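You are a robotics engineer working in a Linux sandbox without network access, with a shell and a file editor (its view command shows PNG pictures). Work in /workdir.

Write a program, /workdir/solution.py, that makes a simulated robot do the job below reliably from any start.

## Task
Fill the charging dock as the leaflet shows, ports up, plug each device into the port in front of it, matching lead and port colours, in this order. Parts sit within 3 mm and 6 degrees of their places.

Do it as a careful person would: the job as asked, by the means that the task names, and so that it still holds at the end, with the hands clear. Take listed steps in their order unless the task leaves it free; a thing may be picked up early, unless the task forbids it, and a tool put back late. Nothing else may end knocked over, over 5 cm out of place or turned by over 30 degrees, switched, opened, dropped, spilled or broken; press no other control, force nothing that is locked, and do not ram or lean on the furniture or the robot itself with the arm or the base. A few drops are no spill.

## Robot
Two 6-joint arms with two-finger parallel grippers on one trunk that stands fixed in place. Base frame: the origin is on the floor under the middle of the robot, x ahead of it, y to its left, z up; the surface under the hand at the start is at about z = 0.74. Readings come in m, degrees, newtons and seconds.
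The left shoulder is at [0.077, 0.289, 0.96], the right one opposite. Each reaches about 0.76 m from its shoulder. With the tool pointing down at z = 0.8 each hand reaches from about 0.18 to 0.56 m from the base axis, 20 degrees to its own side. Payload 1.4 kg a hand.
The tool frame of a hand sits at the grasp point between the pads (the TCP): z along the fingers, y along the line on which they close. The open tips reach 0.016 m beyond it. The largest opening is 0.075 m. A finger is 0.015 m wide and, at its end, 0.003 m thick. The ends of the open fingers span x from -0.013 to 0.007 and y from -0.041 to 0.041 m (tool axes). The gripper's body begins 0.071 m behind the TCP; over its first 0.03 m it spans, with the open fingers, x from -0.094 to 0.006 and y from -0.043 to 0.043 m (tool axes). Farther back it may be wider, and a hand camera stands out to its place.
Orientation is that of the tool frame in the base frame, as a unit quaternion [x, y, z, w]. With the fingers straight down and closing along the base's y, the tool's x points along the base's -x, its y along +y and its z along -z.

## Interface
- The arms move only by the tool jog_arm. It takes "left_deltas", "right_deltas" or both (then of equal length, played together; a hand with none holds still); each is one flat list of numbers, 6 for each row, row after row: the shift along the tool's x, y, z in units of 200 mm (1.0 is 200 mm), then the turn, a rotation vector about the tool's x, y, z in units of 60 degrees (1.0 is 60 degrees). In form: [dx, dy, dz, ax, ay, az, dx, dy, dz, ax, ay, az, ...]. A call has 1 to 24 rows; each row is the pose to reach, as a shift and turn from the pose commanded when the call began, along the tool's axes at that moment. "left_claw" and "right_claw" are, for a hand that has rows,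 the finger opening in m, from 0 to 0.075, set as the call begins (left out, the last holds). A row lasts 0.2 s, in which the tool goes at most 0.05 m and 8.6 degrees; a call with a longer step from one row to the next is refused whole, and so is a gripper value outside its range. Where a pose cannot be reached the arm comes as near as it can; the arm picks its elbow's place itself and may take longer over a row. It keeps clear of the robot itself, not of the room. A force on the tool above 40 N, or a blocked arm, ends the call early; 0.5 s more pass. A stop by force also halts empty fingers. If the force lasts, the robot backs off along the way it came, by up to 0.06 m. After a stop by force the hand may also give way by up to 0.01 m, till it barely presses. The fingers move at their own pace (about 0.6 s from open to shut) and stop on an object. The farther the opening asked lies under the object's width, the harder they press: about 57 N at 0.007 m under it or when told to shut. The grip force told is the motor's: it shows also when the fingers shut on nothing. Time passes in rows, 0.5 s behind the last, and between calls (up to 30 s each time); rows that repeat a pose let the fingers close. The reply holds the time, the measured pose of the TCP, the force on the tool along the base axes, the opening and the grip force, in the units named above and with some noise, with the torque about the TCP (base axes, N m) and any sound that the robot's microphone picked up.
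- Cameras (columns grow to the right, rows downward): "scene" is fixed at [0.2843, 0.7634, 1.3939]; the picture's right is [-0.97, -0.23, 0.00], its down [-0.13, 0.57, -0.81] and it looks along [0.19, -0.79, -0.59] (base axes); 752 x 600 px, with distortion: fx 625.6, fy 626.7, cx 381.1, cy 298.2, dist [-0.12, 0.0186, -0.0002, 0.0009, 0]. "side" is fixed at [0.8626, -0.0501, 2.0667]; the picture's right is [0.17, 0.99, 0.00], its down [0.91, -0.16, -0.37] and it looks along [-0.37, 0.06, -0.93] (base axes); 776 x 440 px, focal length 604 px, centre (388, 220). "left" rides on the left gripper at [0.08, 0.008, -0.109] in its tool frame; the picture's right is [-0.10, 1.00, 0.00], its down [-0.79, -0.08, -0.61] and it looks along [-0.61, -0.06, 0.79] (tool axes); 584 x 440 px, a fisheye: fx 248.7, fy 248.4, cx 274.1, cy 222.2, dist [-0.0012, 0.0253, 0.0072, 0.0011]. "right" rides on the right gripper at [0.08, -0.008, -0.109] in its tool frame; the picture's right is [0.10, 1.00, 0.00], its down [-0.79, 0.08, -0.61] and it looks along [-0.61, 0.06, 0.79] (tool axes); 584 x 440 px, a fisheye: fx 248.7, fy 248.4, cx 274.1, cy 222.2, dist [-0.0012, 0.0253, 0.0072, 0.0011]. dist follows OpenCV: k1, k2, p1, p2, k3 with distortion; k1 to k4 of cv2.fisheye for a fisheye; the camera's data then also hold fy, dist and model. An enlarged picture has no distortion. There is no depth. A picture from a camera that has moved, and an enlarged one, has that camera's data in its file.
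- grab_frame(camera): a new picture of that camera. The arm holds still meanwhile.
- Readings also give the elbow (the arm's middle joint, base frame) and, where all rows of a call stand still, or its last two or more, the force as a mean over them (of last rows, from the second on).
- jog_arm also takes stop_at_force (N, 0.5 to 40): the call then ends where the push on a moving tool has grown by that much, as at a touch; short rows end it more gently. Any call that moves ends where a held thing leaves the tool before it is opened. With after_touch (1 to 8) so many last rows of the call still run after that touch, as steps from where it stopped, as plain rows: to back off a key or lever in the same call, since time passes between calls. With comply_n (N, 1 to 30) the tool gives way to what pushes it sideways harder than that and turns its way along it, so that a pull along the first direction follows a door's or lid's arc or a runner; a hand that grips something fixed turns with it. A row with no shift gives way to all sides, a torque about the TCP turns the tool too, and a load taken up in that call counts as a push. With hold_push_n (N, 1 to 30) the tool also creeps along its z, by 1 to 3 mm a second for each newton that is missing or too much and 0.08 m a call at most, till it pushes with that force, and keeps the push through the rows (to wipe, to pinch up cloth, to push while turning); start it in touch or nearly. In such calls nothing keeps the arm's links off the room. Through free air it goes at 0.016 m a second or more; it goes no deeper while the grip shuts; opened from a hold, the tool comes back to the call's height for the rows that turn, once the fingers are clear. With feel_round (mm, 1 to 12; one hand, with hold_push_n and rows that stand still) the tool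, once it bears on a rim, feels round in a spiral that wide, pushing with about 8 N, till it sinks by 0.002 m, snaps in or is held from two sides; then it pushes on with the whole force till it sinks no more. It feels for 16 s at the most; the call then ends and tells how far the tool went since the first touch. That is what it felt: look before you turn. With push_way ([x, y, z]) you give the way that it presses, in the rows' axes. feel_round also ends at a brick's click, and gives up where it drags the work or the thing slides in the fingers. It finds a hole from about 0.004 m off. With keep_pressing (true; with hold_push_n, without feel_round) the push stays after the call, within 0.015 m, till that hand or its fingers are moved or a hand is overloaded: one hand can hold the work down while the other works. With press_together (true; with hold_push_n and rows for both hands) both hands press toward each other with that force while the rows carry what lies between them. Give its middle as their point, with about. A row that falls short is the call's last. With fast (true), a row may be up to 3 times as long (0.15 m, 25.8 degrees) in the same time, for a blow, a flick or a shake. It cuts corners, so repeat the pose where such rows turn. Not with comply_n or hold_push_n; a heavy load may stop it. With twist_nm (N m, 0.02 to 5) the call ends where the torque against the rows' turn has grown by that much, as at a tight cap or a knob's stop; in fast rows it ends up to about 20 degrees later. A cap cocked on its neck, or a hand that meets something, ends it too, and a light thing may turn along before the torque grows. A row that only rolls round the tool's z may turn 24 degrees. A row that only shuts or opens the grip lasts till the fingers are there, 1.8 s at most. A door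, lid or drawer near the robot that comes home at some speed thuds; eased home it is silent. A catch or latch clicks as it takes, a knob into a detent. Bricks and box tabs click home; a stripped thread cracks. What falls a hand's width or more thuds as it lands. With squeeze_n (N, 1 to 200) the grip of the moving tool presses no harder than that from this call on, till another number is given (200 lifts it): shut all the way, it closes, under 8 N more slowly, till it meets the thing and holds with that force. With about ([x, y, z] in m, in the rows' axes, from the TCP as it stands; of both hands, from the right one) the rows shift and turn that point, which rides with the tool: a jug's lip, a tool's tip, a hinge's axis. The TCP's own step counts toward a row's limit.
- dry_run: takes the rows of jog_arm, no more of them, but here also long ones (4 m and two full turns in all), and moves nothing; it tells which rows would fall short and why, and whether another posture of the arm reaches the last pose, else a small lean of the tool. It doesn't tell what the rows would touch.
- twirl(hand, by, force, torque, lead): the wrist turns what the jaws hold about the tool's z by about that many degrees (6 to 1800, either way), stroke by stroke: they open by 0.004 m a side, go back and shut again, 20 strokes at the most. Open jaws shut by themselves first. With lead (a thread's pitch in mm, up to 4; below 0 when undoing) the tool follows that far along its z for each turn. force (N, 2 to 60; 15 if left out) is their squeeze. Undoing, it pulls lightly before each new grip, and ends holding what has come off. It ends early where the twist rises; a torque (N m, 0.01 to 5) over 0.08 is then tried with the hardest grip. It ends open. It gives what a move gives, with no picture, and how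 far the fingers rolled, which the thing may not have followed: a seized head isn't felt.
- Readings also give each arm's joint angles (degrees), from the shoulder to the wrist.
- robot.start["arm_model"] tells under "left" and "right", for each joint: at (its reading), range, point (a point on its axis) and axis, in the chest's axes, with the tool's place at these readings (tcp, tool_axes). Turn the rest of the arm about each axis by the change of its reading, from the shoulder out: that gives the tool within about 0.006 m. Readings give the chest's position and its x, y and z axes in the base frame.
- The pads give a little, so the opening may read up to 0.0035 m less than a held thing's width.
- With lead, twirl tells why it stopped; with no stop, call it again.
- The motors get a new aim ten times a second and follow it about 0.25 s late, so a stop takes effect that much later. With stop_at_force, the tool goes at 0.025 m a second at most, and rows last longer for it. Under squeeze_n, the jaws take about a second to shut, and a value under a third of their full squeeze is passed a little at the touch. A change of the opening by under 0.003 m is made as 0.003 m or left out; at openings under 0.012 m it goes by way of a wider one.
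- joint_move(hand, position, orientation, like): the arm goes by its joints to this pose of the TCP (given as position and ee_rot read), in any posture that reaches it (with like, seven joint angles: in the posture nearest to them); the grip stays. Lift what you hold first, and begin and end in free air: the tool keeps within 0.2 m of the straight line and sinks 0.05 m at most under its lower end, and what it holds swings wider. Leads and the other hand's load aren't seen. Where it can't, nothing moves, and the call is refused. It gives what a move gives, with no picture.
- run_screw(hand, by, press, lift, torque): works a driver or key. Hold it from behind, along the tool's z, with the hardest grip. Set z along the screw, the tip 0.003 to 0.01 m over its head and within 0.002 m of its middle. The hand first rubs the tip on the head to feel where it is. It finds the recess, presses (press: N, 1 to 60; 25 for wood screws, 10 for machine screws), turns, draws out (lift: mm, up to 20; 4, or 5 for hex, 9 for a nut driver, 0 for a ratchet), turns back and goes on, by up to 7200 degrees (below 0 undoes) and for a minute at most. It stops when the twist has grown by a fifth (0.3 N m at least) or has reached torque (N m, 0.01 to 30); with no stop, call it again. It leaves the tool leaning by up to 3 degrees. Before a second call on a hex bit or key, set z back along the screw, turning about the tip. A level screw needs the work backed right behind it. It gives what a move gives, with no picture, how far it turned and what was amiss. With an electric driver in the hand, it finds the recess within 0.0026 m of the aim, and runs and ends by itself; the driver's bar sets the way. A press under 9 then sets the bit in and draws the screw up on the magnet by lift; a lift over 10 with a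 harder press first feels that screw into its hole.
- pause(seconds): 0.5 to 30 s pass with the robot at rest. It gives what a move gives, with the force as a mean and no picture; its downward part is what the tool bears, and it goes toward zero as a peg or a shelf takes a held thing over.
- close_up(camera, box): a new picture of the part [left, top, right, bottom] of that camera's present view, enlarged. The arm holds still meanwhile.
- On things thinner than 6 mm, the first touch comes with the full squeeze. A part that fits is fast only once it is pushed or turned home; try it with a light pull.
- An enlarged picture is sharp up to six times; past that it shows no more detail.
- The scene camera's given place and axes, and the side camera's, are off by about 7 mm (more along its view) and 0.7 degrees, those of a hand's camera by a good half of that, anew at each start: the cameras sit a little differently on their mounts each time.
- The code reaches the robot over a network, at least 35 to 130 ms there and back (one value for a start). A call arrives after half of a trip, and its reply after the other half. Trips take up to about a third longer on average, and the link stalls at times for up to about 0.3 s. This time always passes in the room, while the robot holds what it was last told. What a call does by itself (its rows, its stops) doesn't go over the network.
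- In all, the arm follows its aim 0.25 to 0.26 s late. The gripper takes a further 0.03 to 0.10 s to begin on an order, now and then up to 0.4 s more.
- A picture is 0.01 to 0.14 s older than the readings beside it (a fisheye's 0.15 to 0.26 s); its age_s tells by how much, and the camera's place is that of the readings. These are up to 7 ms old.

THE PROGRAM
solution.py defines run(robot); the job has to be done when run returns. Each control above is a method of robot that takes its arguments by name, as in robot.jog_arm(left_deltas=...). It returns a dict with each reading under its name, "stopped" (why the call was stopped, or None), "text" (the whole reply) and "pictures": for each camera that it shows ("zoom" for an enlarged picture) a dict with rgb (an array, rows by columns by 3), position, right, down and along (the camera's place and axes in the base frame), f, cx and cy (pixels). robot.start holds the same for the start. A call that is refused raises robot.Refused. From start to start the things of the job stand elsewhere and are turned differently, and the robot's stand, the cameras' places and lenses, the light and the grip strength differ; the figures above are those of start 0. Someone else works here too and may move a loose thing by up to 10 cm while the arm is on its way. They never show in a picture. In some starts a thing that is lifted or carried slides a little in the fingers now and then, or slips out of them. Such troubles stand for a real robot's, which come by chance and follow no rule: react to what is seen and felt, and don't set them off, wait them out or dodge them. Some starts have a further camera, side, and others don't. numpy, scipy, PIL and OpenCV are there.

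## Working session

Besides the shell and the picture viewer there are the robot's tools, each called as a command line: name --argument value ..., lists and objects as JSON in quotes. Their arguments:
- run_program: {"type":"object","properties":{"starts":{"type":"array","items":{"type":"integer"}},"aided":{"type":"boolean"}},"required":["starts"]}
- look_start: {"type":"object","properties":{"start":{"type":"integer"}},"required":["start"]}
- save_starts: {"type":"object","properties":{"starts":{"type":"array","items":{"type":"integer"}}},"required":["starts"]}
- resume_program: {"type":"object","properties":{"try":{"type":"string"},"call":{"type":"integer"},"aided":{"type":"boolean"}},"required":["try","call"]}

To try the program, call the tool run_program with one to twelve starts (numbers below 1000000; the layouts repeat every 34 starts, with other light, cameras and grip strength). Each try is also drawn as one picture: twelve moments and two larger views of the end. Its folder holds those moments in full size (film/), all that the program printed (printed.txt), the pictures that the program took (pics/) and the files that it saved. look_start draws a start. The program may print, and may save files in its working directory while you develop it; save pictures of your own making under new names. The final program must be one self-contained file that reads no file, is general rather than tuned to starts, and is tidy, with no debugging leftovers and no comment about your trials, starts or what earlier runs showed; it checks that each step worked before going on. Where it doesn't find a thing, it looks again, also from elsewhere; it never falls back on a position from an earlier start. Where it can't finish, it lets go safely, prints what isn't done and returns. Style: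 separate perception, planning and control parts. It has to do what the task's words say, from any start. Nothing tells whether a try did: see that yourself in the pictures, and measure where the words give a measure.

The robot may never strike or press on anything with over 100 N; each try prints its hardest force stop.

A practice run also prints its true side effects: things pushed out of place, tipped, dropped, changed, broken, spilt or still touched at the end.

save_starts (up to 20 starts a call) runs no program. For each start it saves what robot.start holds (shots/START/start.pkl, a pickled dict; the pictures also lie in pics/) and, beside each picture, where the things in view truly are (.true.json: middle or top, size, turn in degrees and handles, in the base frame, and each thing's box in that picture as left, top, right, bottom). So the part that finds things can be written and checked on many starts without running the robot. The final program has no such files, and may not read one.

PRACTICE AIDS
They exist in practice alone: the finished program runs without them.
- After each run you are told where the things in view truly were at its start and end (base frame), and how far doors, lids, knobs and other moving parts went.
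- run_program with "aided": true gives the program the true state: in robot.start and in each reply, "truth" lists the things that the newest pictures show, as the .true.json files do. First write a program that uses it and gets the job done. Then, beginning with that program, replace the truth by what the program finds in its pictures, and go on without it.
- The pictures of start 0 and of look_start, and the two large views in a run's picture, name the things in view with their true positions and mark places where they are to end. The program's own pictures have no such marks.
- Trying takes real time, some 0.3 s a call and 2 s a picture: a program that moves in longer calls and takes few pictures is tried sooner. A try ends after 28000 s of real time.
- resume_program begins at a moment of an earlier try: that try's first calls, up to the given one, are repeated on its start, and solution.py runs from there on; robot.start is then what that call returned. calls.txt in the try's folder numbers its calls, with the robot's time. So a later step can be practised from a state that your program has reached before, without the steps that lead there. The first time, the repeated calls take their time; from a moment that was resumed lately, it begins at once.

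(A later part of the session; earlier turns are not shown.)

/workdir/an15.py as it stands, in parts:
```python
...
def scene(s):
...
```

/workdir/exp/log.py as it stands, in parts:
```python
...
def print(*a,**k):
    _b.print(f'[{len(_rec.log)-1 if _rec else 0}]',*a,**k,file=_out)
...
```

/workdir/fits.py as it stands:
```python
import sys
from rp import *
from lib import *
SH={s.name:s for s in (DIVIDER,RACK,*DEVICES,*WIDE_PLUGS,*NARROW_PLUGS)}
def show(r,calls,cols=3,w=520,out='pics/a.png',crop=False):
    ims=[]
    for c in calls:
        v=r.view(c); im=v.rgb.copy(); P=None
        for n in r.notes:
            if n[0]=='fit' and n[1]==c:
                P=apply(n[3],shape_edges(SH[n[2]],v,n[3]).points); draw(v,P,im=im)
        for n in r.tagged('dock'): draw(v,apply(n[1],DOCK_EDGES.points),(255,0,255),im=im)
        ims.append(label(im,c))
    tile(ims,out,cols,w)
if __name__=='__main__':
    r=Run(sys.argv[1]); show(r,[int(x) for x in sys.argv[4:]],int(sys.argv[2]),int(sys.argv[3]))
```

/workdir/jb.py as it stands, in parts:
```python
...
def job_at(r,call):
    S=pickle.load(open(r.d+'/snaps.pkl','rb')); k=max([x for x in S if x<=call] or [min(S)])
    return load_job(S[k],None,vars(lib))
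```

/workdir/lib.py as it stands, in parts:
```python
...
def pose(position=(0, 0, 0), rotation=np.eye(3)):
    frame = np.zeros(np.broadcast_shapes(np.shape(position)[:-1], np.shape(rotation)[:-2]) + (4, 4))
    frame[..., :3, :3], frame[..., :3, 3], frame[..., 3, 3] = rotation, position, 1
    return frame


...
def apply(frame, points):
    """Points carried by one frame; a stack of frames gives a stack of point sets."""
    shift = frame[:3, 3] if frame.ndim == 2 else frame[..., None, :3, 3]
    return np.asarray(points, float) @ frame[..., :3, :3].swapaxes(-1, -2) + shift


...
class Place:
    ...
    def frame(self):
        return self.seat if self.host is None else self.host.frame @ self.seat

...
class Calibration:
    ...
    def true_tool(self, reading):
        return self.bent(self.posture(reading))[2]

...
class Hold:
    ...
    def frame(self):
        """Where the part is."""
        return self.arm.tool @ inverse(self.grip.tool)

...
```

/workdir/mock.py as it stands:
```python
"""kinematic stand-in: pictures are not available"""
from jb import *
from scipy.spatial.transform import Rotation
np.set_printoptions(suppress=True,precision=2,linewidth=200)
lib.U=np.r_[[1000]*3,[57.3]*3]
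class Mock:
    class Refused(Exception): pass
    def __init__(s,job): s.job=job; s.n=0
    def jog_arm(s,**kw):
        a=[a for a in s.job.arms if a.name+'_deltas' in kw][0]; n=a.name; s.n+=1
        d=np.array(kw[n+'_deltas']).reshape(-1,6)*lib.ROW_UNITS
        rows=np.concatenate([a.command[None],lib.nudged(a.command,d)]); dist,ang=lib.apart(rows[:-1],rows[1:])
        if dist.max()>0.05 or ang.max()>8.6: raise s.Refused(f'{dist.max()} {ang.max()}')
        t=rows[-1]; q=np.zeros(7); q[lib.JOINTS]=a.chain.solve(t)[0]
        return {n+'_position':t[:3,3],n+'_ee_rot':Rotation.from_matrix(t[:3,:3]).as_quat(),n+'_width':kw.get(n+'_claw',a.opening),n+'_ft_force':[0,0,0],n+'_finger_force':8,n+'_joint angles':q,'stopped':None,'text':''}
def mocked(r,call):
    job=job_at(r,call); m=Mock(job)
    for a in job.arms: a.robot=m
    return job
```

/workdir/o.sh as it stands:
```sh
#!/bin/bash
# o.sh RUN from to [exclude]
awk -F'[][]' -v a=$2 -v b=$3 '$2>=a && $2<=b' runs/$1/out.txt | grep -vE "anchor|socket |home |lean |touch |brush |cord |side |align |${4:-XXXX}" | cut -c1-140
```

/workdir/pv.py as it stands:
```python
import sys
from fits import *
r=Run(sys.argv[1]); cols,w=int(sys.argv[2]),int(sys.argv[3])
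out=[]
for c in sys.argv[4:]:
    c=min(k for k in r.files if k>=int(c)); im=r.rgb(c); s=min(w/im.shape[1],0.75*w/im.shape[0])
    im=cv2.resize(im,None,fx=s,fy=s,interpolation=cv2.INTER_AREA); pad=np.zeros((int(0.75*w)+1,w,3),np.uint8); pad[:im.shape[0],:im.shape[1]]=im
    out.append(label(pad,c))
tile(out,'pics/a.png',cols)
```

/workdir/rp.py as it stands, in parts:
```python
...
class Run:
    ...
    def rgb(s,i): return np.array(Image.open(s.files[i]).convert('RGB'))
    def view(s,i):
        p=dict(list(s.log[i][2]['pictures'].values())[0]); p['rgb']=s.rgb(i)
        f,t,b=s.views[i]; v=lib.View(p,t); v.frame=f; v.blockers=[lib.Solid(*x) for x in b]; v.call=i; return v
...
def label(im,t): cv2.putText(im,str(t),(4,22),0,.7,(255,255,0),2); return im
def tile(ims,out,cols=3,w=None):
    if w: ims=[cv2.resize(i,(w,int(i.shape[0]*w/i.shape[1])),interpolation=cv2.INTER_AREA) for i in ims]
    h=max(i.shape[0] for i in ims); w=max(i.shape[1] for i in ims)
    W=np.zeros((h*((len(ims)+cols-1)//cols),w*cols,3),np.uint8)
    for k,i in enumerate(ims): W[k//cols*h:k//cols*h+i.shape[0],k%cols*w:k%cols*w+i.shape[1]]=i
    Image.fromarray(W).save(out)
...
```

View /workdir/pics/a.png

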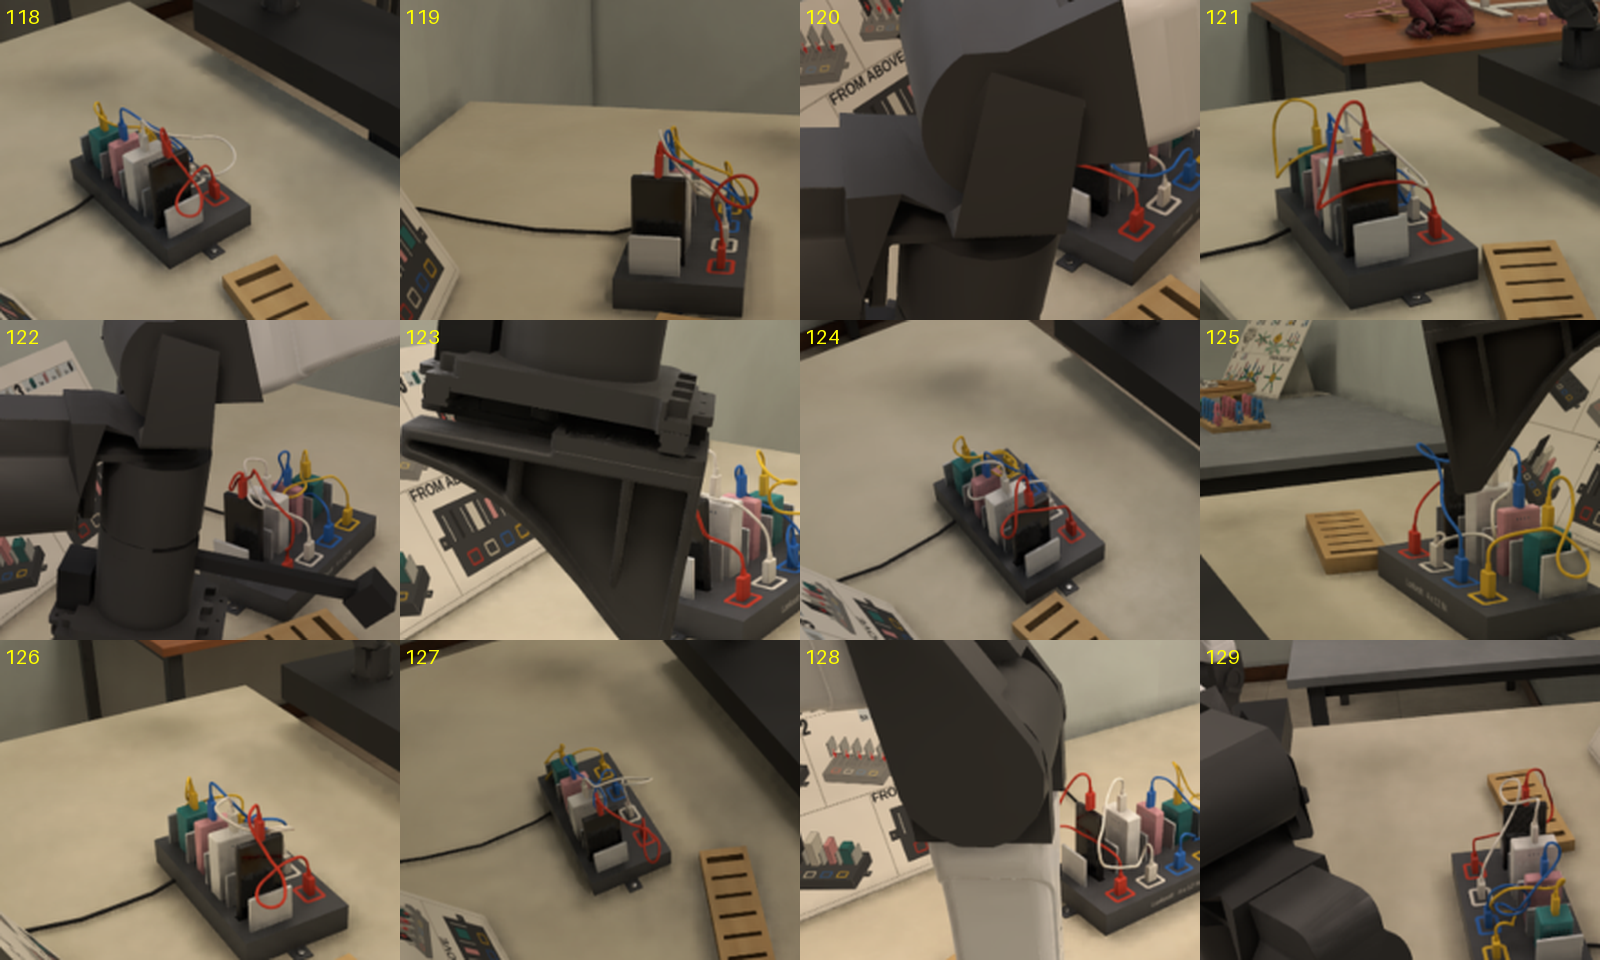

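```bash
cd /workdir && ./o.sh 056_start123 1060 1101 | cut -c1-170; python3 pv.py 056_start123 3 520 1068 1070 1072 1082 1084 1095; grep -n "def cage" -B2 -A22 src/*.py; grep -n "def leanings" -A8 src/40_scene.py; grep -n "POCKET\|CAGE_PLAY" src/*.py | head -20
```

```text
[1060]   press 5 0 [-1.19  0.37 -1.68  0.42  0.09 -0.18] [-0.7 -0.9  6.9] {'snap'}
[1063]   down [ 1.71 -0.28  0.43  0.01 -0.32  0.12] [-4.5  6.5  0.7] True
[1072] LEAN [ 0.06  6.97 -0.  ] True
[1084] LEAN [ 0.08  8.36 -0.  ] True
[1095] LEAN [ 0.07  7.89 -0.  ] True
[1101] The dock is filled and every device is plugged in.
[1101] real 3088 cpu 366
src/58_places.py-60-
src/58_places.py-61-
src/58_places.py:62:def cage(scene, plug, planners):
src/58_places.py-63-    """The hand, and its grip, whose open fingers get most easily to either side of a seated plug across the device; or None."""
src/58_places.py-64-    plan = Itinerary(plug, [plug.place], [], 0, planners, scene.solids(plug))
src/58_places.py-65-    ways = [(hand, grip) for hand, grip in plan.ways if grip.width == plug.shape.size[1]]
src/58_places.py-66-    efforts = np.array([plan.efforts_at([Place(plug.frame, plug.depth)], *way, CAGE_PLAY)[0, 0] for way in ways])
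src/58_places.py-67-    return ways[efforts.argmin()] if np.isfinite(efforts.min()) else None
src/58_places.py-68-
src/58_places.py-69-
src/58_places.py-70-def hoisting(lead, planner, tool):
src/58_places.py-71-    """Tool poses that lift a lead by its wide plug till it hangs free, and lower its other end onto the waiting spot."""
src/58_places.py-72-    yaws, tilts, _ = lattice(range(-180, 180, 15), range(0, 91, 10), [0]).T
src/58_places.py-73-    for spot, height in ((lead.port.frame[:3, 3] - 0.04 * X, 1.17), (lead.waiting_spot, 1.17), (lead.lay_by, 0.97)):
src/58_places.py-74-        tools = pose((max(spot[0], 0.27), spot[1], height), hand_rotation(yaws, tilts))
src/58_places.py-75-        tool = tools[np.argmin(apart(tool, tools)[1] + 30 * np.maximum(8 - planner.slack(tools), 0))]
src/58_places.py-76-        yield tool
src/58_places.py-77-
src/58_places.py-78-
src/58_places.py-79-def ways_to_lay(scene, lead, planner, load, tilt, splay):
src/58_places.py-80-    """Free ways to lay a hanging lead down toward its port, so that its plugs trail out to the waiting spot.
src/58_places.py-81-
src/58_places.py-82-    The hand keeps its `tilt` if it can, and the angle `splay` that it had to the plugs when the lead still lay.
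src/58_places.py-83-    """
src/58_places.py-84-    paid_out, solids = np.arange(-0.035, load.hanging + 0.02, 8 * MM)[:, None], scene.solids(*lead.loose_plugs)
99:    def leanings(self, degrees):
100-        """The motions by which a device leans across its pocket, by each of some angles."""
101-        hinge = self.frame @ pose(self.depth / 2 * Z)
102-        return hinge @ pose(rotation=turn(X, np.array(degrees, float))) @ inverse(hinge)
103-
104-    def forget(self):
105-        self.frame, self.place, self.snapped = None, None, False
106-
107-
src/10_parts.py:15:POCKET_SIZES = np.array([[60.2, 11.3], [59.2, 27.2], [47.2, 18.2], [41.2, 33.2]]) * MM
src/10_parts.py:16:SLOT_DEPTH, POCKET_DEPTH = 16 * MM, 22 * MM
src/30_dock.py:10:    for y, size, colour in zip(BAY_Y, POCKET_SIZES, COLOURS):
src/40_scene.py:224:            for x, ys, depth in ((ROW_X, SLOT_Y, SLOT_DEPTH), (ROW_X, BAY_Y, POCKET_DEPTH), (PORT_X, BAY_Y, WIDE_PLUGS[0].tip)))
src/56_grip.py:10:GRIP_PLAYS, TAKING_PLAY, RELEASE_PLAY, CAGE_PLAY = (16 * MM, 7 * MM), 12 * MM, 7 * MM, 18 * MM
src/58_places.py:66:    efforts = np.array([plan.efforts_at([Place(plug.frame, plug.depth)], *way, CAGE_PLAY)[0, 0] for way in ways])
src/80_hands.py:375:        arm.reopen(grip.opening(CAGE_PLAY), self.scene.obstacles())
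```

View /workdir/pics/a.png

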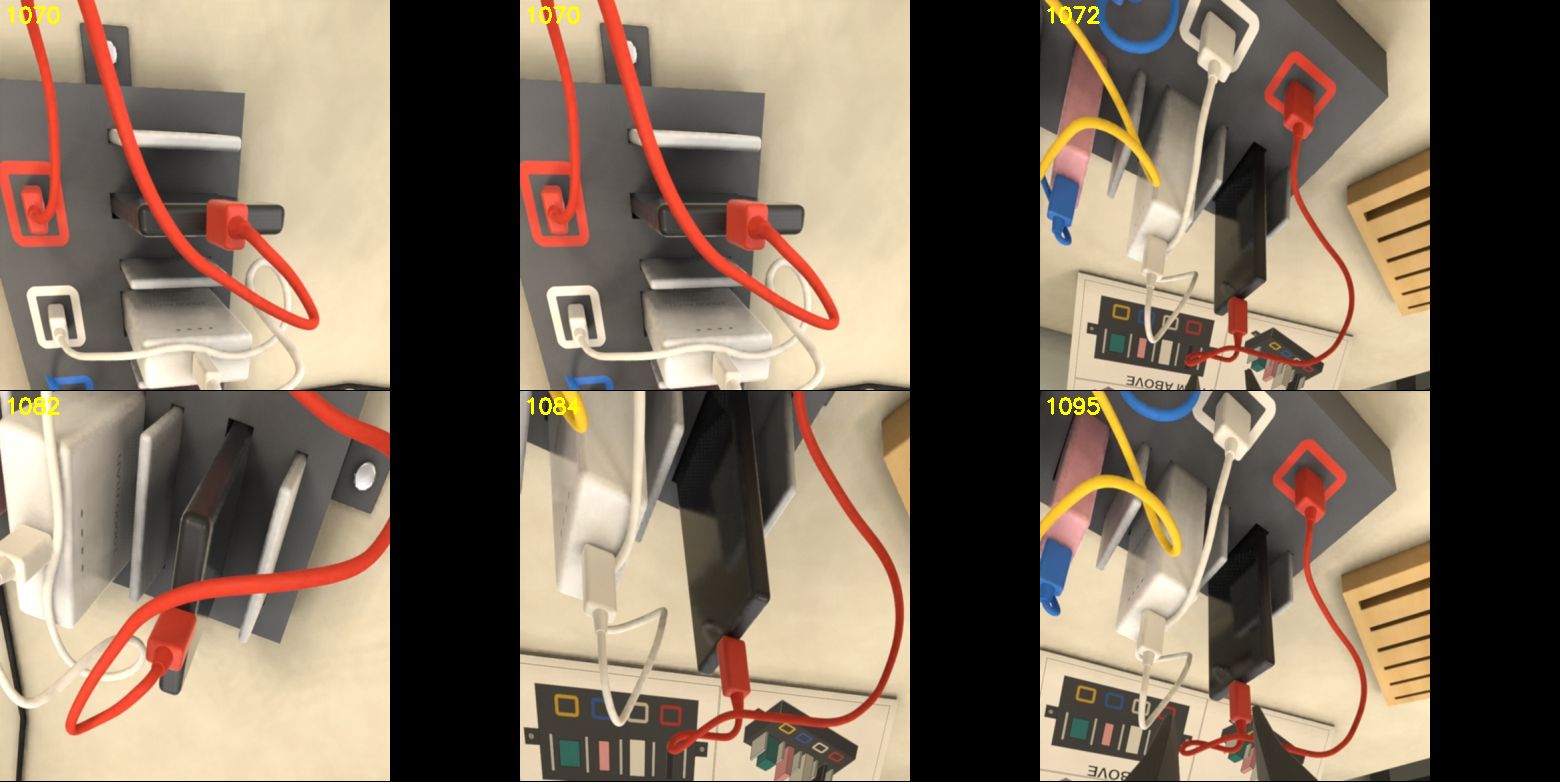

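```bash
cd /workdir && sed -n 8,60p src/10_parts.py | cut -c1-170; for d in runs/036_start* runs/04[89]_start* runs/05[56]_start*; do n=$(grep -c "LEAN" $d/out.txt); if [ $n -gt 0 ]; then echo -n "${d:5:3}/${d:14}:" $(grep "LEAN" $d/out.txt | sed -E 's/.*LEAN \[ *\S+ +(\S+) .*/\1/') "| "; fi; done; echo; python3 - <<'E'
from mock import *
r=Run('056_start123'); job=job_at(r,1101); plug=job.scene.leads[0].narrow
print(plug.frame[:3,3],job.scene.dock[:3,3])
for k in list(range(1073,1080))+list(range(1085,1091))+list(range(1096,1102)):
    n,kw,q=r.log[k]
    if n!='jog_arm': continue
    h='left' if 'left_deltas' in kw else 'right'; a=[a for a in job.arms if a.name==h][0]
    T=a.calibration.true_tool(lib.pose(q[h+'_position'],Rotation.from_quat(q[h+'_ee_rot']).as_matrix()))
    print(k,h,len(kw[h+'_deltas'])//6,round(q['t'],1),(apply(T,lib.PAD)-plug.frame[:3,3])*1000,T[:3,2],T[:3,1],q[h+'_width'],q[h+'_ft_force'])
E
```

```text
DOCK_SIZE = np.array([140, 260, 36]) * MM
DOCK_SOLIDS = [Solid.box(pose(-DOCK_SIZE[2] / 2 * Z), DOCK_SIZE), Solid.box(pose((0, 0, -0.032)), (0.026, 0.306, 0.008))]
ROW_X = 27 * MM
PORT_X = -43 * MM
SLOT_Y = np.array([112, 56, 0, -56, -112]) * MM
BAY_Y = np.array([84, 28, -28, -84]) * MM
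SLOT_SIZE = np.array([56.7, 5.7]) * MM
POCKET_SIZES = np.array([[60.2, 11.3], [59.2, 27.2], [47.2, 18.2], [41.2, 33.2]]) * MM
SLOT_DEPTH, POCKET_DEPTH = 16 * MM, 22 * MM
COLOURS = ("red", "white", "blue", "yellow")
RING_SIZE = np.array([30, 36, 1]) * MM
SOCKET_RIM, SOCKET_HOLE = np.array([(5.2, 11.0), (3.8, 9.7)]) * MM
CORD_RADIUS, LEAD_LENGTH, LEASH = 1.75 * MM, 0.38, 0.26


@dataclass
class Tint:
    """A colour as multiples of the table's red, green and blue, and how far its logarithms stray."""
    ratios: tuple
    hue_spread: float = 0.22
    shade_spread: float = 0.45


TINTS = {
    "table": Tint((1.0, 1.0, 1.0), 0.025), "dock": Tint((0.43, 0.47, 0.58)), "hole": Tint((0.15, 0.16, 0.2)),
    "red": Tint((1.0, 0.38, 0.35), 0.25), "white": Tint((0.98, 1.005, 1.07), 0.033, 0.4),
    "blue": Tint((0.3, 0.62, 1.25), 0.3), "yellow": Tint((1.15, 1.0, 0.38), 0.25),
    "teal": Tint((0.25, 0.5, 0.55), 0.2), "pink": Tint((0.86, 0.64, 0.72), 0.08),
    "grey": Tint((0.66, 0.675, 0.725), 0.04), "shining grey": Tint((1.08, 1.14, 1.32), 0.04, 0.2),
    "black": Tint((0.17, 0.17, 0.17), 0.3, 0.7), "wood": Tint((0.84, 0.71, 0.55), 0.06), "finger": Tint((0.3, 0.3, 0.33)),
}


@dataclass
class Block:
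    """A box with rounded edges."""
    centre: np.ndarray
    size: np.ndarray
    rounding: float
    tint: str

    @staticmethod
    def upright(x, y, low, high, rounding, tint):
        """A block on the z axis; measures in millimetres."""
        return Block(np.array([0, 0, low + high]) / 2 * MM, np.array([x, y, high - low]) * MM, rounding * MM, tint)

    def solid(self):
        return Solid.box(pose(self.centre), self.size)


@dataclass(eq=False)
class Shape:
    """A loose part. Its frame sits at the end that goes in first, with the dock's axes when it is in place.
036/70: -0. | 036/71: 6.04 -0.93 | 036/72: -0.93 | 036/73: 0. | 036/74: 0.46 | 036/75: 1.39 | 036/76: -0.46 | 036/77: -1.86 | 036/78: 1.39 | 036/79: 0.93 | 036/81: -0.46 | 048/82: -0. | 048/84: -0.46 | 048/86: -0. | 048/88: 8.35 2.32 | 048/89: 0.46 | 048/91: -8.82 -2.32 | 048/92: 0. | 049/100: 0. | 049/102: 0.46 | 049/103: 6.96 1.86 | 049/104: -0. | 049/105: -6.5 -1.39 | 049/96: 0.46 | 049/97: 0.93 | 049/98: 0.93 | 049/99: -0.93 | 055/107: -1.86 | 055/108: -0.46 | 055/109: -0.46 | 055/111: -3.72 | 055/112: 3.72 | 055/113: -0.46 | 055/115: -0.46 | 055/116: 8.82 0.93 | 055/117: 0. | 056/118: 6.5 0.93 | 056/119: -0. | 056/120: 6.97 -7.43 0.46 | 056/121: -0.93 | 056/122: 8.36 1.39 | 056/123: 6.97 8.36 7.89 | 056/124: -0.46 | 056/125: 0.46 | 056/126: 4.64 | 056/127: 3.25 | 056/128: 0.46 | 056/129: -0. | 
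[0.52 0.07 0.87] [ 0.49 -0.01  0.78]
1073 left 4 2053.8 [-75.98 -40.05 104.12] [ 0.59  0.26 -0.76] [-0.55  0.82 -0.15] 0.031 [-2.2, 3.3, -1.1]
1074 left 11 2056.8 [-14.71   6.12  51.57] [ 0.43 -0.   -0.9 ] [ 0.01  1.   -0.  ] 0.031 [0.8, -1.5, -0.1]
1075 left 7 2058.8 [-0.34  5.22 20.4 ] [ 0.43 -0.   -0.9 ] [ 0.01  1.   -0.  ] 0.031 [-3.5, 1.4, 1.2]
1076 left 11 2061.6 [  0.91 -17.74  20.55] [ 0.43 -0.01 -0.9 ] [ 0.01  1.   -0.  ] 0.031 [-5.2, 3.7, -0.1]
1077 left 23 2066.7 [ 0.91 -0.7  18.69] [ 0.43 -0.   -0.9 ] [ 0.01  1.   -0.  ] 0.031 [3.8, -2.1, -0.3]
1078 left 10 2069.3 [-14.1   -0.5   50.24] [ 0.43 -0.01 -0.9 ] [ 0.01  1.   -0.  ] 0.031 [3.9, -1.2, 0.6]
1085 left 9 2078.6 [-13.33   6.31  52.05] [ 0.42 -0.   -0.91] [ 0.01  1.   -0.  ] 0.031 [-0.2, 0.1, 1.0]
1086 left 7 2080.5 [ 0.44  4.61 21.  ] [ 0.42 -0.   -0.91] [ 0.01  1.   -0.  ] 0.031 [-2.5, 1.0, 0.7]
1087 left 11 2083.3 [  0.68 -17.73  20.73] [ 0.43 -0.01 -0.9 ] [ 0.01  1.   -0.  ] 0.031 [-4.1, 2.6, -1.1]
1088 left 23 2088.4 [ 0.28 -0.68 19.67] [ 0.42 -0.   -0.91] [0.01 1.   0.  ] 0.031 [2.9, -3.8, 0.5]
1089 left 10 2091.0 [-12.82  -0.51  50.33] [ 0.42 -0.01 -0.91] [ 0.01  1.   -0.  ] 0.031 [1.0, -0.4, -0.9]
1096 left 12 2102.4 [-14.04   5.19  52.86] [ 0.43 -0.01 -0.9 ] [ 0.01  1.   -0.  ] 0.031 [0.5, -1.8, 1.4]
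1097 left 7 2104.4 [ 0.54  4.78 20.91] [ 0.42 -0.01 -0.91] [ 0.01  1.   -0.  ] 0.031 [-0.1, -1.5, 0.6]
1098 left 11 2107.2 [  0.78 -17.65  21.34] [ 0.43 -0.01 -0.9 ] [ 0.01  1.   -0.01] 0.031 [-4.5, 3.1, -0.7]
1099 left 23 2112.4 [ 0.58 -0.7  18.98] [ 0.42 -0.   -0.91] [ 0.01  1.   -0.  ] 0.031 [4.1, -2.5, 2.0]
1100 left 10 2114.9 [-13.64  -0.32  49.82] [ 0.42 -0.01 -0.91] [ 0.01  1.   -0.  ] 0.031 [0.0, -0.3, -0.7]
1101 left 21 2120.4 [-276.94  451.34  109.3 ] [ 0.15  0.09 -0.98] [-0.5   0.86  0.01] 0.031 [1.5, 1.3, 1.5]
```

```bash
cd /workdir && X="anchor|home|socket|press|brush|cord|touch|lean|dip|down"; ./o.sh 056_start125 925 1215 "$X|measure|gauge|side|align|examine|WATCH|offered|gripped" | cut -c1-130 | head -90
```

```text
[927]   laid 3.2 8.3
[935]   spot blue [ 288.35 -228.97  744.  ]
[939]   plug wide blue plug 1.62 [ 278.52 -255.77  744.5 ] [0.82 0.57 0.  ] -1.0
[939]   plug narrow blue plug 1.35 [ 275.39 -236.76  747.46] [0.76 0.65 0.  ] 0.5
[946] NOTUG 6
[953] NOTUG 11
[953] SETBACK no way for the wide blue plug
[961]   spot blue [ 288.35 -247.72  762.75]
[965]   plug narrow blue plug 1.68 [ 276.49 -237.56  743.75] [0.74 0.67 0.  ] -1.0
[965]   plug wide blue plug 1.61 [ 278.76 -255.27  744.5 ] [0.83 0.56 0.  ] -1.0
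[971] NOTUG 9
[977] NOTUG 3
[977] SETBACK no way for the wide blue plug
[979]   seated slim battery pack 0.61 0.83 [ 0.07 -0.43 -0.07 -0.25 -0.4  -0.98]
[986]   spot blue [ 288.35 -228.97  744.  ]
[991]   plug wide blue plug 1.69 [ 279.85 -256.34  744.5 ] [0.81 0.58 0.  ] -1.0
[991]   plug narrow blue plug 1.38 [ 276.94 -238.    746.47] [0.74 0.67 0.  ] -0.87
[997] NOTUG 6
[1003] NOTUG 7
[1003] SETBACK no way for the wide blue plug
[1009]   spot blue [ 288.35 -228.97  744.  ]
[1013]   plug wide blue plug 1.58 [ 277.92 -256.07  744.5 ] [0.82 0.58 0.  ] -1.0
[1013]   plug narrow blue plug 1.34 [ 275.79 -237.36  746.47] [0.75 0.66 0.  ] -0.87
[1019] NOTUG 8
[1027] NOTUG 4
[1027] SETBACK no way for the wide blue plug
[1034]   spot blue [ 288.35 -228.97  744.  ]
[1039]   plug narrow blue plug 1.62 [ 276.26 -238.39  743.75] [0.74 0.67 0.  ] -1.0
[1039]   plug wide blue plug 1.56 [ 278.16 -255.5   744.5 ] [0.83 0.56 0.  ] -1.0
[1045] NOTUG 7
[1051] NOTUG 6
[1051] SETBACK no way for the wide blue plug
[1053]   seated slim battery pack 0.81 0.83 [ 0.51 -0.39 -1.69 -0.18 -0.43 -1.2 ]
[1059]   spot blue [ 292.1  -247.72  755.25]
[1063]   plug wide blue plug 1.64 [ 279.52 -255.62  744.5 ] [0.82 0.57 0.  ] -1.0
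[1063]   spot blue [ 295.85 -270.22  815.25]
[1067]   spot blue [ 280.85 -217.72  819.  ]
[1071]   spot blue [ 333.35 -187.72  744.  ]
[1082]   spot blue [ 293.34 -221.71  744.  ]
[1086]   plug narrow blue plug 1.62 [ 277.91 -238.91  743.75] [0.71 0.7  0.  ] -1.0
[1093] NOTUG 8
[1100] NOTUG 4
[1100] SETBACK no way for the wide blue plug
[1112]   spot yellow [ 698.75 -225.    744.  ]
[1116]   plug narrow yellow plug 1.47 [ 694.44 -211.03  743.75] [ 0.43 -0.9   0.  ] -1.0
[1116]   plug wide yellow plug 1.45 [ 658.92 -225.98  744.5 ] [ 0.43 -0.9   0.  ] -1.0
[1122] TUG 39 [ 744.4  -384.23  754.7 ] [  0. -49.   0.] 0.18242245005930213
[1130]   pinched 3.2 5.6
[1131]   pinched 3.2 5.7
[1132]   pinched 3.2 5.5
[1137]   laid 3.2 5.4
[1145]   spot yellow [ 280.8  -316.04  744.  ]
[1150]   plug wide yellow plug 1.73 [ 278.71 -341.61  744.5 ] [0.78 0.62 0.  ] -1.0
[1150]   plug narrow yellow plug 1.65 [ 267.63 -324.87  743.75] [0.8 0.6 0. ] -1.0
[1156] TUG 22 [ 396.08 -206.82  756.42] [  0. -30.   0.] 0.18863802292614962
[1163]   pinched 1.2 0.0
[1164]   pinched 2.3 5.4
[1165]   pinched 2.3 5.7
[1170]   laid 2.3 6.3
[1178]   spot yellow [ 284.55 -286.04  759.  ]
[1182]   plug wide yellow plug 1.66 [ 276.58 -305.19  744.5 ] [0.72 0.69 0.  ] -1.0
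[1182]   plug narrow yellow plug 1.65 [ 261.18 -287.41  743.75] [0.86 0.51 0.  ] -1.0
[1188] NOTUG 8
[1188] SETBACK no way for the wide yellow plug
[1195]   spot yellow [ 277.05 -278.54  744.  ]
[1199]   plug narrow yellow plug 1.66 [ 262.23 -287.06  743.75] [0.87 0.49 0.  ] -1.0
[1199]   plug wide yellow plug 1.54 [ 277.09 -305.29  744.5 ] [0.72 0.7  0.  ] -1.0
[1205] NOTUG 4
[1205] SETBACK no way for the wide yellow plug
[1207]   seated speaker 0.92 0.94 [-0.05  0.3  -1.28 -0.13 -0.03 -0.11]
[1213]   spot yellow [ 277.05 -278.54  744.  ]
```

```bash
cd /workdir && X="socket|press|brush|cord|touch|lean|dip|down"; ./o.sh 056_start124 108 140 "$X" | cut -c1-130; echo; ./o.sh 056_start127 735 752 "$X" | cut -c1-130;  echo; ./o.sh 056_start122 560 572 "$X" | cut -c1-130
```

```text
[110]   measure divider 0.91 40 1.0 [ 0.04 -0.03  0.02 -0.36 -0.39 -0.19]
[110] PICK divider 7.2 left [  6.49 -53.    -0.  ] 0.016
[114]   measure divider 0.76 39 0.95 [ 0.05  0.33 10.89 -2.74  3.58  0.68]
[114] PICK divider 7.2 left [ 10.43 -49.33  -4.18] 0.016
[116]   measure divider 0.82 40 0.92 [-1.89  0.47 -3.09  0.15  3.43 -0.29]
[119]   gripped 4.1000000000000005 4.500000000000001 [-0.2  0.6  1.1]
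[120] PUT 0.6 True [ 511.69 -159.94  760.  ]
[124]   gauge divider 2 0.75 71 1.0 [ 1.78  0.2  -7.28  0.21 -7.59  0.46]
[124] SETBACK the left arm does not reach that far in this grip
[125] PUT 5.0 False [ 511.06 -103.95  760.  ]
[129]   gauge divider 2 0.72 77 1.0 [ 0.45 -0.14  0.38 -0.07  0.59  0.13]
[135]   gauge divider 2 0.69 74 1.0 [ 0.01  0.18 -0.21  0.21  0.01 -0.11]
[138]   tap [0. 0.] [-0.54 -0.23 -4.54  0.2   0.05 -0.05] [-0.1 -0.1  1.8]

[735]   taken 7.0 7.5 [2.2 1.  2.4]
[738]   examine 7.0 [0.26] [ 0.  0.  0.  0. -0.  0.]
[738] PUT 0.4 True [497.59 -30.17 851.5 ]
[740]   WATCH 384 376 [-0.84 -0.17  0.52] -0.63
[743]   gauge narrow white plug 1 0.88 22 0.0 [-0.01 10.91  3.73 17.76  0.52 -1.25]
[746]   gauge narrow white plug 1 0.0 0 0.0 [ 0. -0. -0.  0.  0. -0.]
[749]   gauge narrow white plug 1 0.0 0 0.0 [ 0.22 -0.02 -0.03 -0.   -0.16 -0.09]
[750] SETBACK the left arm does not reach that far in this grip
[752]   examine 7.0 [0.15] [-0.35 -0.01  0.    0.   -0.52  0.95]
[752] PUT 15.5 False [320.     4.33 930.  ]
[752] PASS left [0.61 0.63 0.48] [13.44 -0.   -0.31] [-0.8  0.   0.6]

[566]   WATCH 190 165 [-0.64 -0.57  0.52] -0.39
[569]   gauge narrow red plug 1 0.72 62 1.0 [ -0.79 -14.58  -0.35 -29.74   0.14  -1.79]
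[571] SETBACK the left arm does not reach that far in this grip
```

```bash
cd /workdir && X="anchor|home|socket|press|brush|cord|touch|lean|dip|down|measure|gauge|side|align|examine|WATCH|offered|gripped|spot|pinched|TRY|taken"; ./o.sh 056_start125 1213 1450 "$X" | cut -c1-110 | head -30; echo; ./o.sh 056_start129 890 1075 "$X" | cut -c1-110; python3 - <<'E'
from fits import *
ims=[]
for run,cs in (('056_start125',(939,942,944,946)),('056_start125',(1184,1186,1188)),('056_start129',(952,954,956))):
    r=Run(run)
    for c in cs:
        while r.log[c][0] not in('close_up','grab_frame'): c+=1
        ims.append(label(r.view(c).rgb.copy(),f'{run[-3:]}:{c}'))
tile(ims,'pics/a.png',4,400)
E
```

```text
[1217]   plug narrow yellow plug 1.67 [ 261.05 -288.18  743.75] [0.87 0.5  0.  ] -1.0
[1217]   plug wide yellow plug 1.58 [ 276.51 -306.06  744.5 ] [0.72 0.7  0.  ] -1.0
[1223] TUG 8 [ 367.38 -216.63  756.52] [ 45. -15.   0.] 0.23926219367414348
[1239]   laid 3.2 9.7
[1252]   plug narrow yellow plug 1.65 [ 297.4  -288.83  743.75] [0.96 0.28 0.  ] -1.0
[1256]   plug wide yellow plug 1.57 [ 335.78 -189.01  743.35] [0.9  0.03 0.43] -0.89
[1256] PICK wide yellow plug 7.4 right [ 1.74 11.69  0.  ] 0.016
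[1266] PUT 0.5 True [ 446.94 -193.17  767.3 ]
[1308]   plug narrow yellow plug 1.53 [ 335.39 -280.7   746.45] [0.99 0.13 0.  ] -0.0
[1308] PICK narrow yellow plug 29.9 right [ 7.25  0.   -0.  ] 0.016
[1316] PUT 15.8 False [356.13 -73.79 930.  ]
[1316] PASS right [ 0.91 -0.41 -0.06] [13.44 -0.   -0.31] [-0.8  0.   0.6]
[1329] PUT 8.0 False [356.13 -73.79 930.  ]
[1329] PASS left [ 0.2  -0.96  0.21] [ 3.21 -0.   30.03] [-0.64  0.   -0.77]
[1342] PUT 0.3 True [ 516.94 -193.96  827.5 ]
[1376]   plug narrow blue plug 1.67 [ 275.21 -239.44  743.75] [0.68 0.73 0.  ] -1.0
[1376]   plug wide blue plug 1.6 [ 279.83 -253.9   744.5 ] [0.83 0.56 0.  ] -1.0
[1382] TUG 11 [ 363.06 -152.04  756.42] [ 45. -30.   0.] 0.23851260437512017
[1396]   laid 3.2 5.8
[1408]   plug wide blue plug 1.51 [ 304.06 -215.82  742.04] [0.91 0.3  0.29] -0.94
[1412]   plug narrow blue plug 1.36 [ 331.93 -144.89  743.35] [0.94 0.18 0.3 ] -0.63
[1418] NOTUG 0
[1418] PICK wide blue plug 17.3 right [18.07  2.94 -0.  ] 0.016
[1427] PUT 16.8 False [337.71 -35.05 930.  ]
[1427] PASS right [-0.42  0.06  0.91] [12.09 -0.   36.21] [-0.8  0.  -0.6]
[1439] PUT 0.3 True [ 447.57 -137.18  767.3 ]

[897]   laid 2.9 6.9
[909]   plug wide blue plug 1.57 [ 284.54 -261.78  744.5 ] [0.68 0.74 0.  ] -1.0
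[918]   plug narrow blue plug 1.62 [ 270.5  -251.93  743.75] [0.64 0.77 0.  ] -1.0
[924] TUG 16 [ 396.65 -132.33  756.42] [ 15. -30.   0.] 0.1916011086727627
[937]   laid 2.2 5.7
[950]   plug narrow blue plug 1.55 [ 280.8  -254.69  743.75] [0.85 0.53 0.  ] -1.0
[950]   plug wide blue plug 1.51 [ 275.36 -236.51  745.97] [0.85 0.51 0.08] -0.97
[956] NOTUG 2
[956] SETBACK no way for the wide blue plug
[958]   seated slim battery pack 0.66 0.96 [-0.06  0.06 -1.3   0.02 -0.22 -0.07]
[968]   plug wide blue plug 1.54 [ 275.96 -236.63  744.5 ] [0.87 0.49 0.  ] -1.0
[972]   plug narrow blue plug 1.7 [ 280.58 -255.82  743.75] [0.84 0.54 0.  ] -1.0
[978] NOTUG 4
[978] SETBACK no way for the wide blue plug
[988]   plug wide blue plug 1.56 [ 274.52 -236.21  748.33] [ 0.86  0.51 -0.03] -0.99
[992]   plug narrow blue plug 1.4 [ 280.78 -254.65  743.75] [0.85 0.53 0.  ] -1.0
[998] NOTUG 1
[998] SETBACK no way for the wide blue plug
[1008]   plug wide blue plug 1.68 [ 275.34 -236.41  744.5 ] [0.87 0.49 0.  ] -1.0
[1008]   plug narrow blue plug 1.59 [ 281.13 -254.4   743.75] [0.84 0.54 0.  ] -1.0
[1015] NOTUG 3
[1015] SETBACK no way for the wide blue plug
[1017]   seated slim battery pack 0.8 0.88 [ 0.23 -0.78  0.55 -0.38 -1.05 -1.39]
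[1027]   plug wide blue plug 1.47 [ 273.88 -234.98  748.1 ] [0.87 0.49 0.  ] -0.87
[1027]   plug narrow blue plug 1.33 [ 279.93 -253.13  746.47] [0.85 0.52 0.  ] -0.87
[1033] NOTUG 4
[1033] SETBACK no way for the wide blue plug
[1048]   plug wide yellow plug 1.47 [ 640.15 -300.26  748.1 ] [-0.05 -1.    0.  ] -0.87
[1052]   plug narrow yellow plug 1.44 [ 672.54 -302.55  752.43] [-0.07 -0.99 -0.11] 0.99
[1058] TUG 37 [ 638.43 -484.59  755.73] [  0. -40.   0.] 0.18052371676796114
[1072]   laid 2.9 7.5
```

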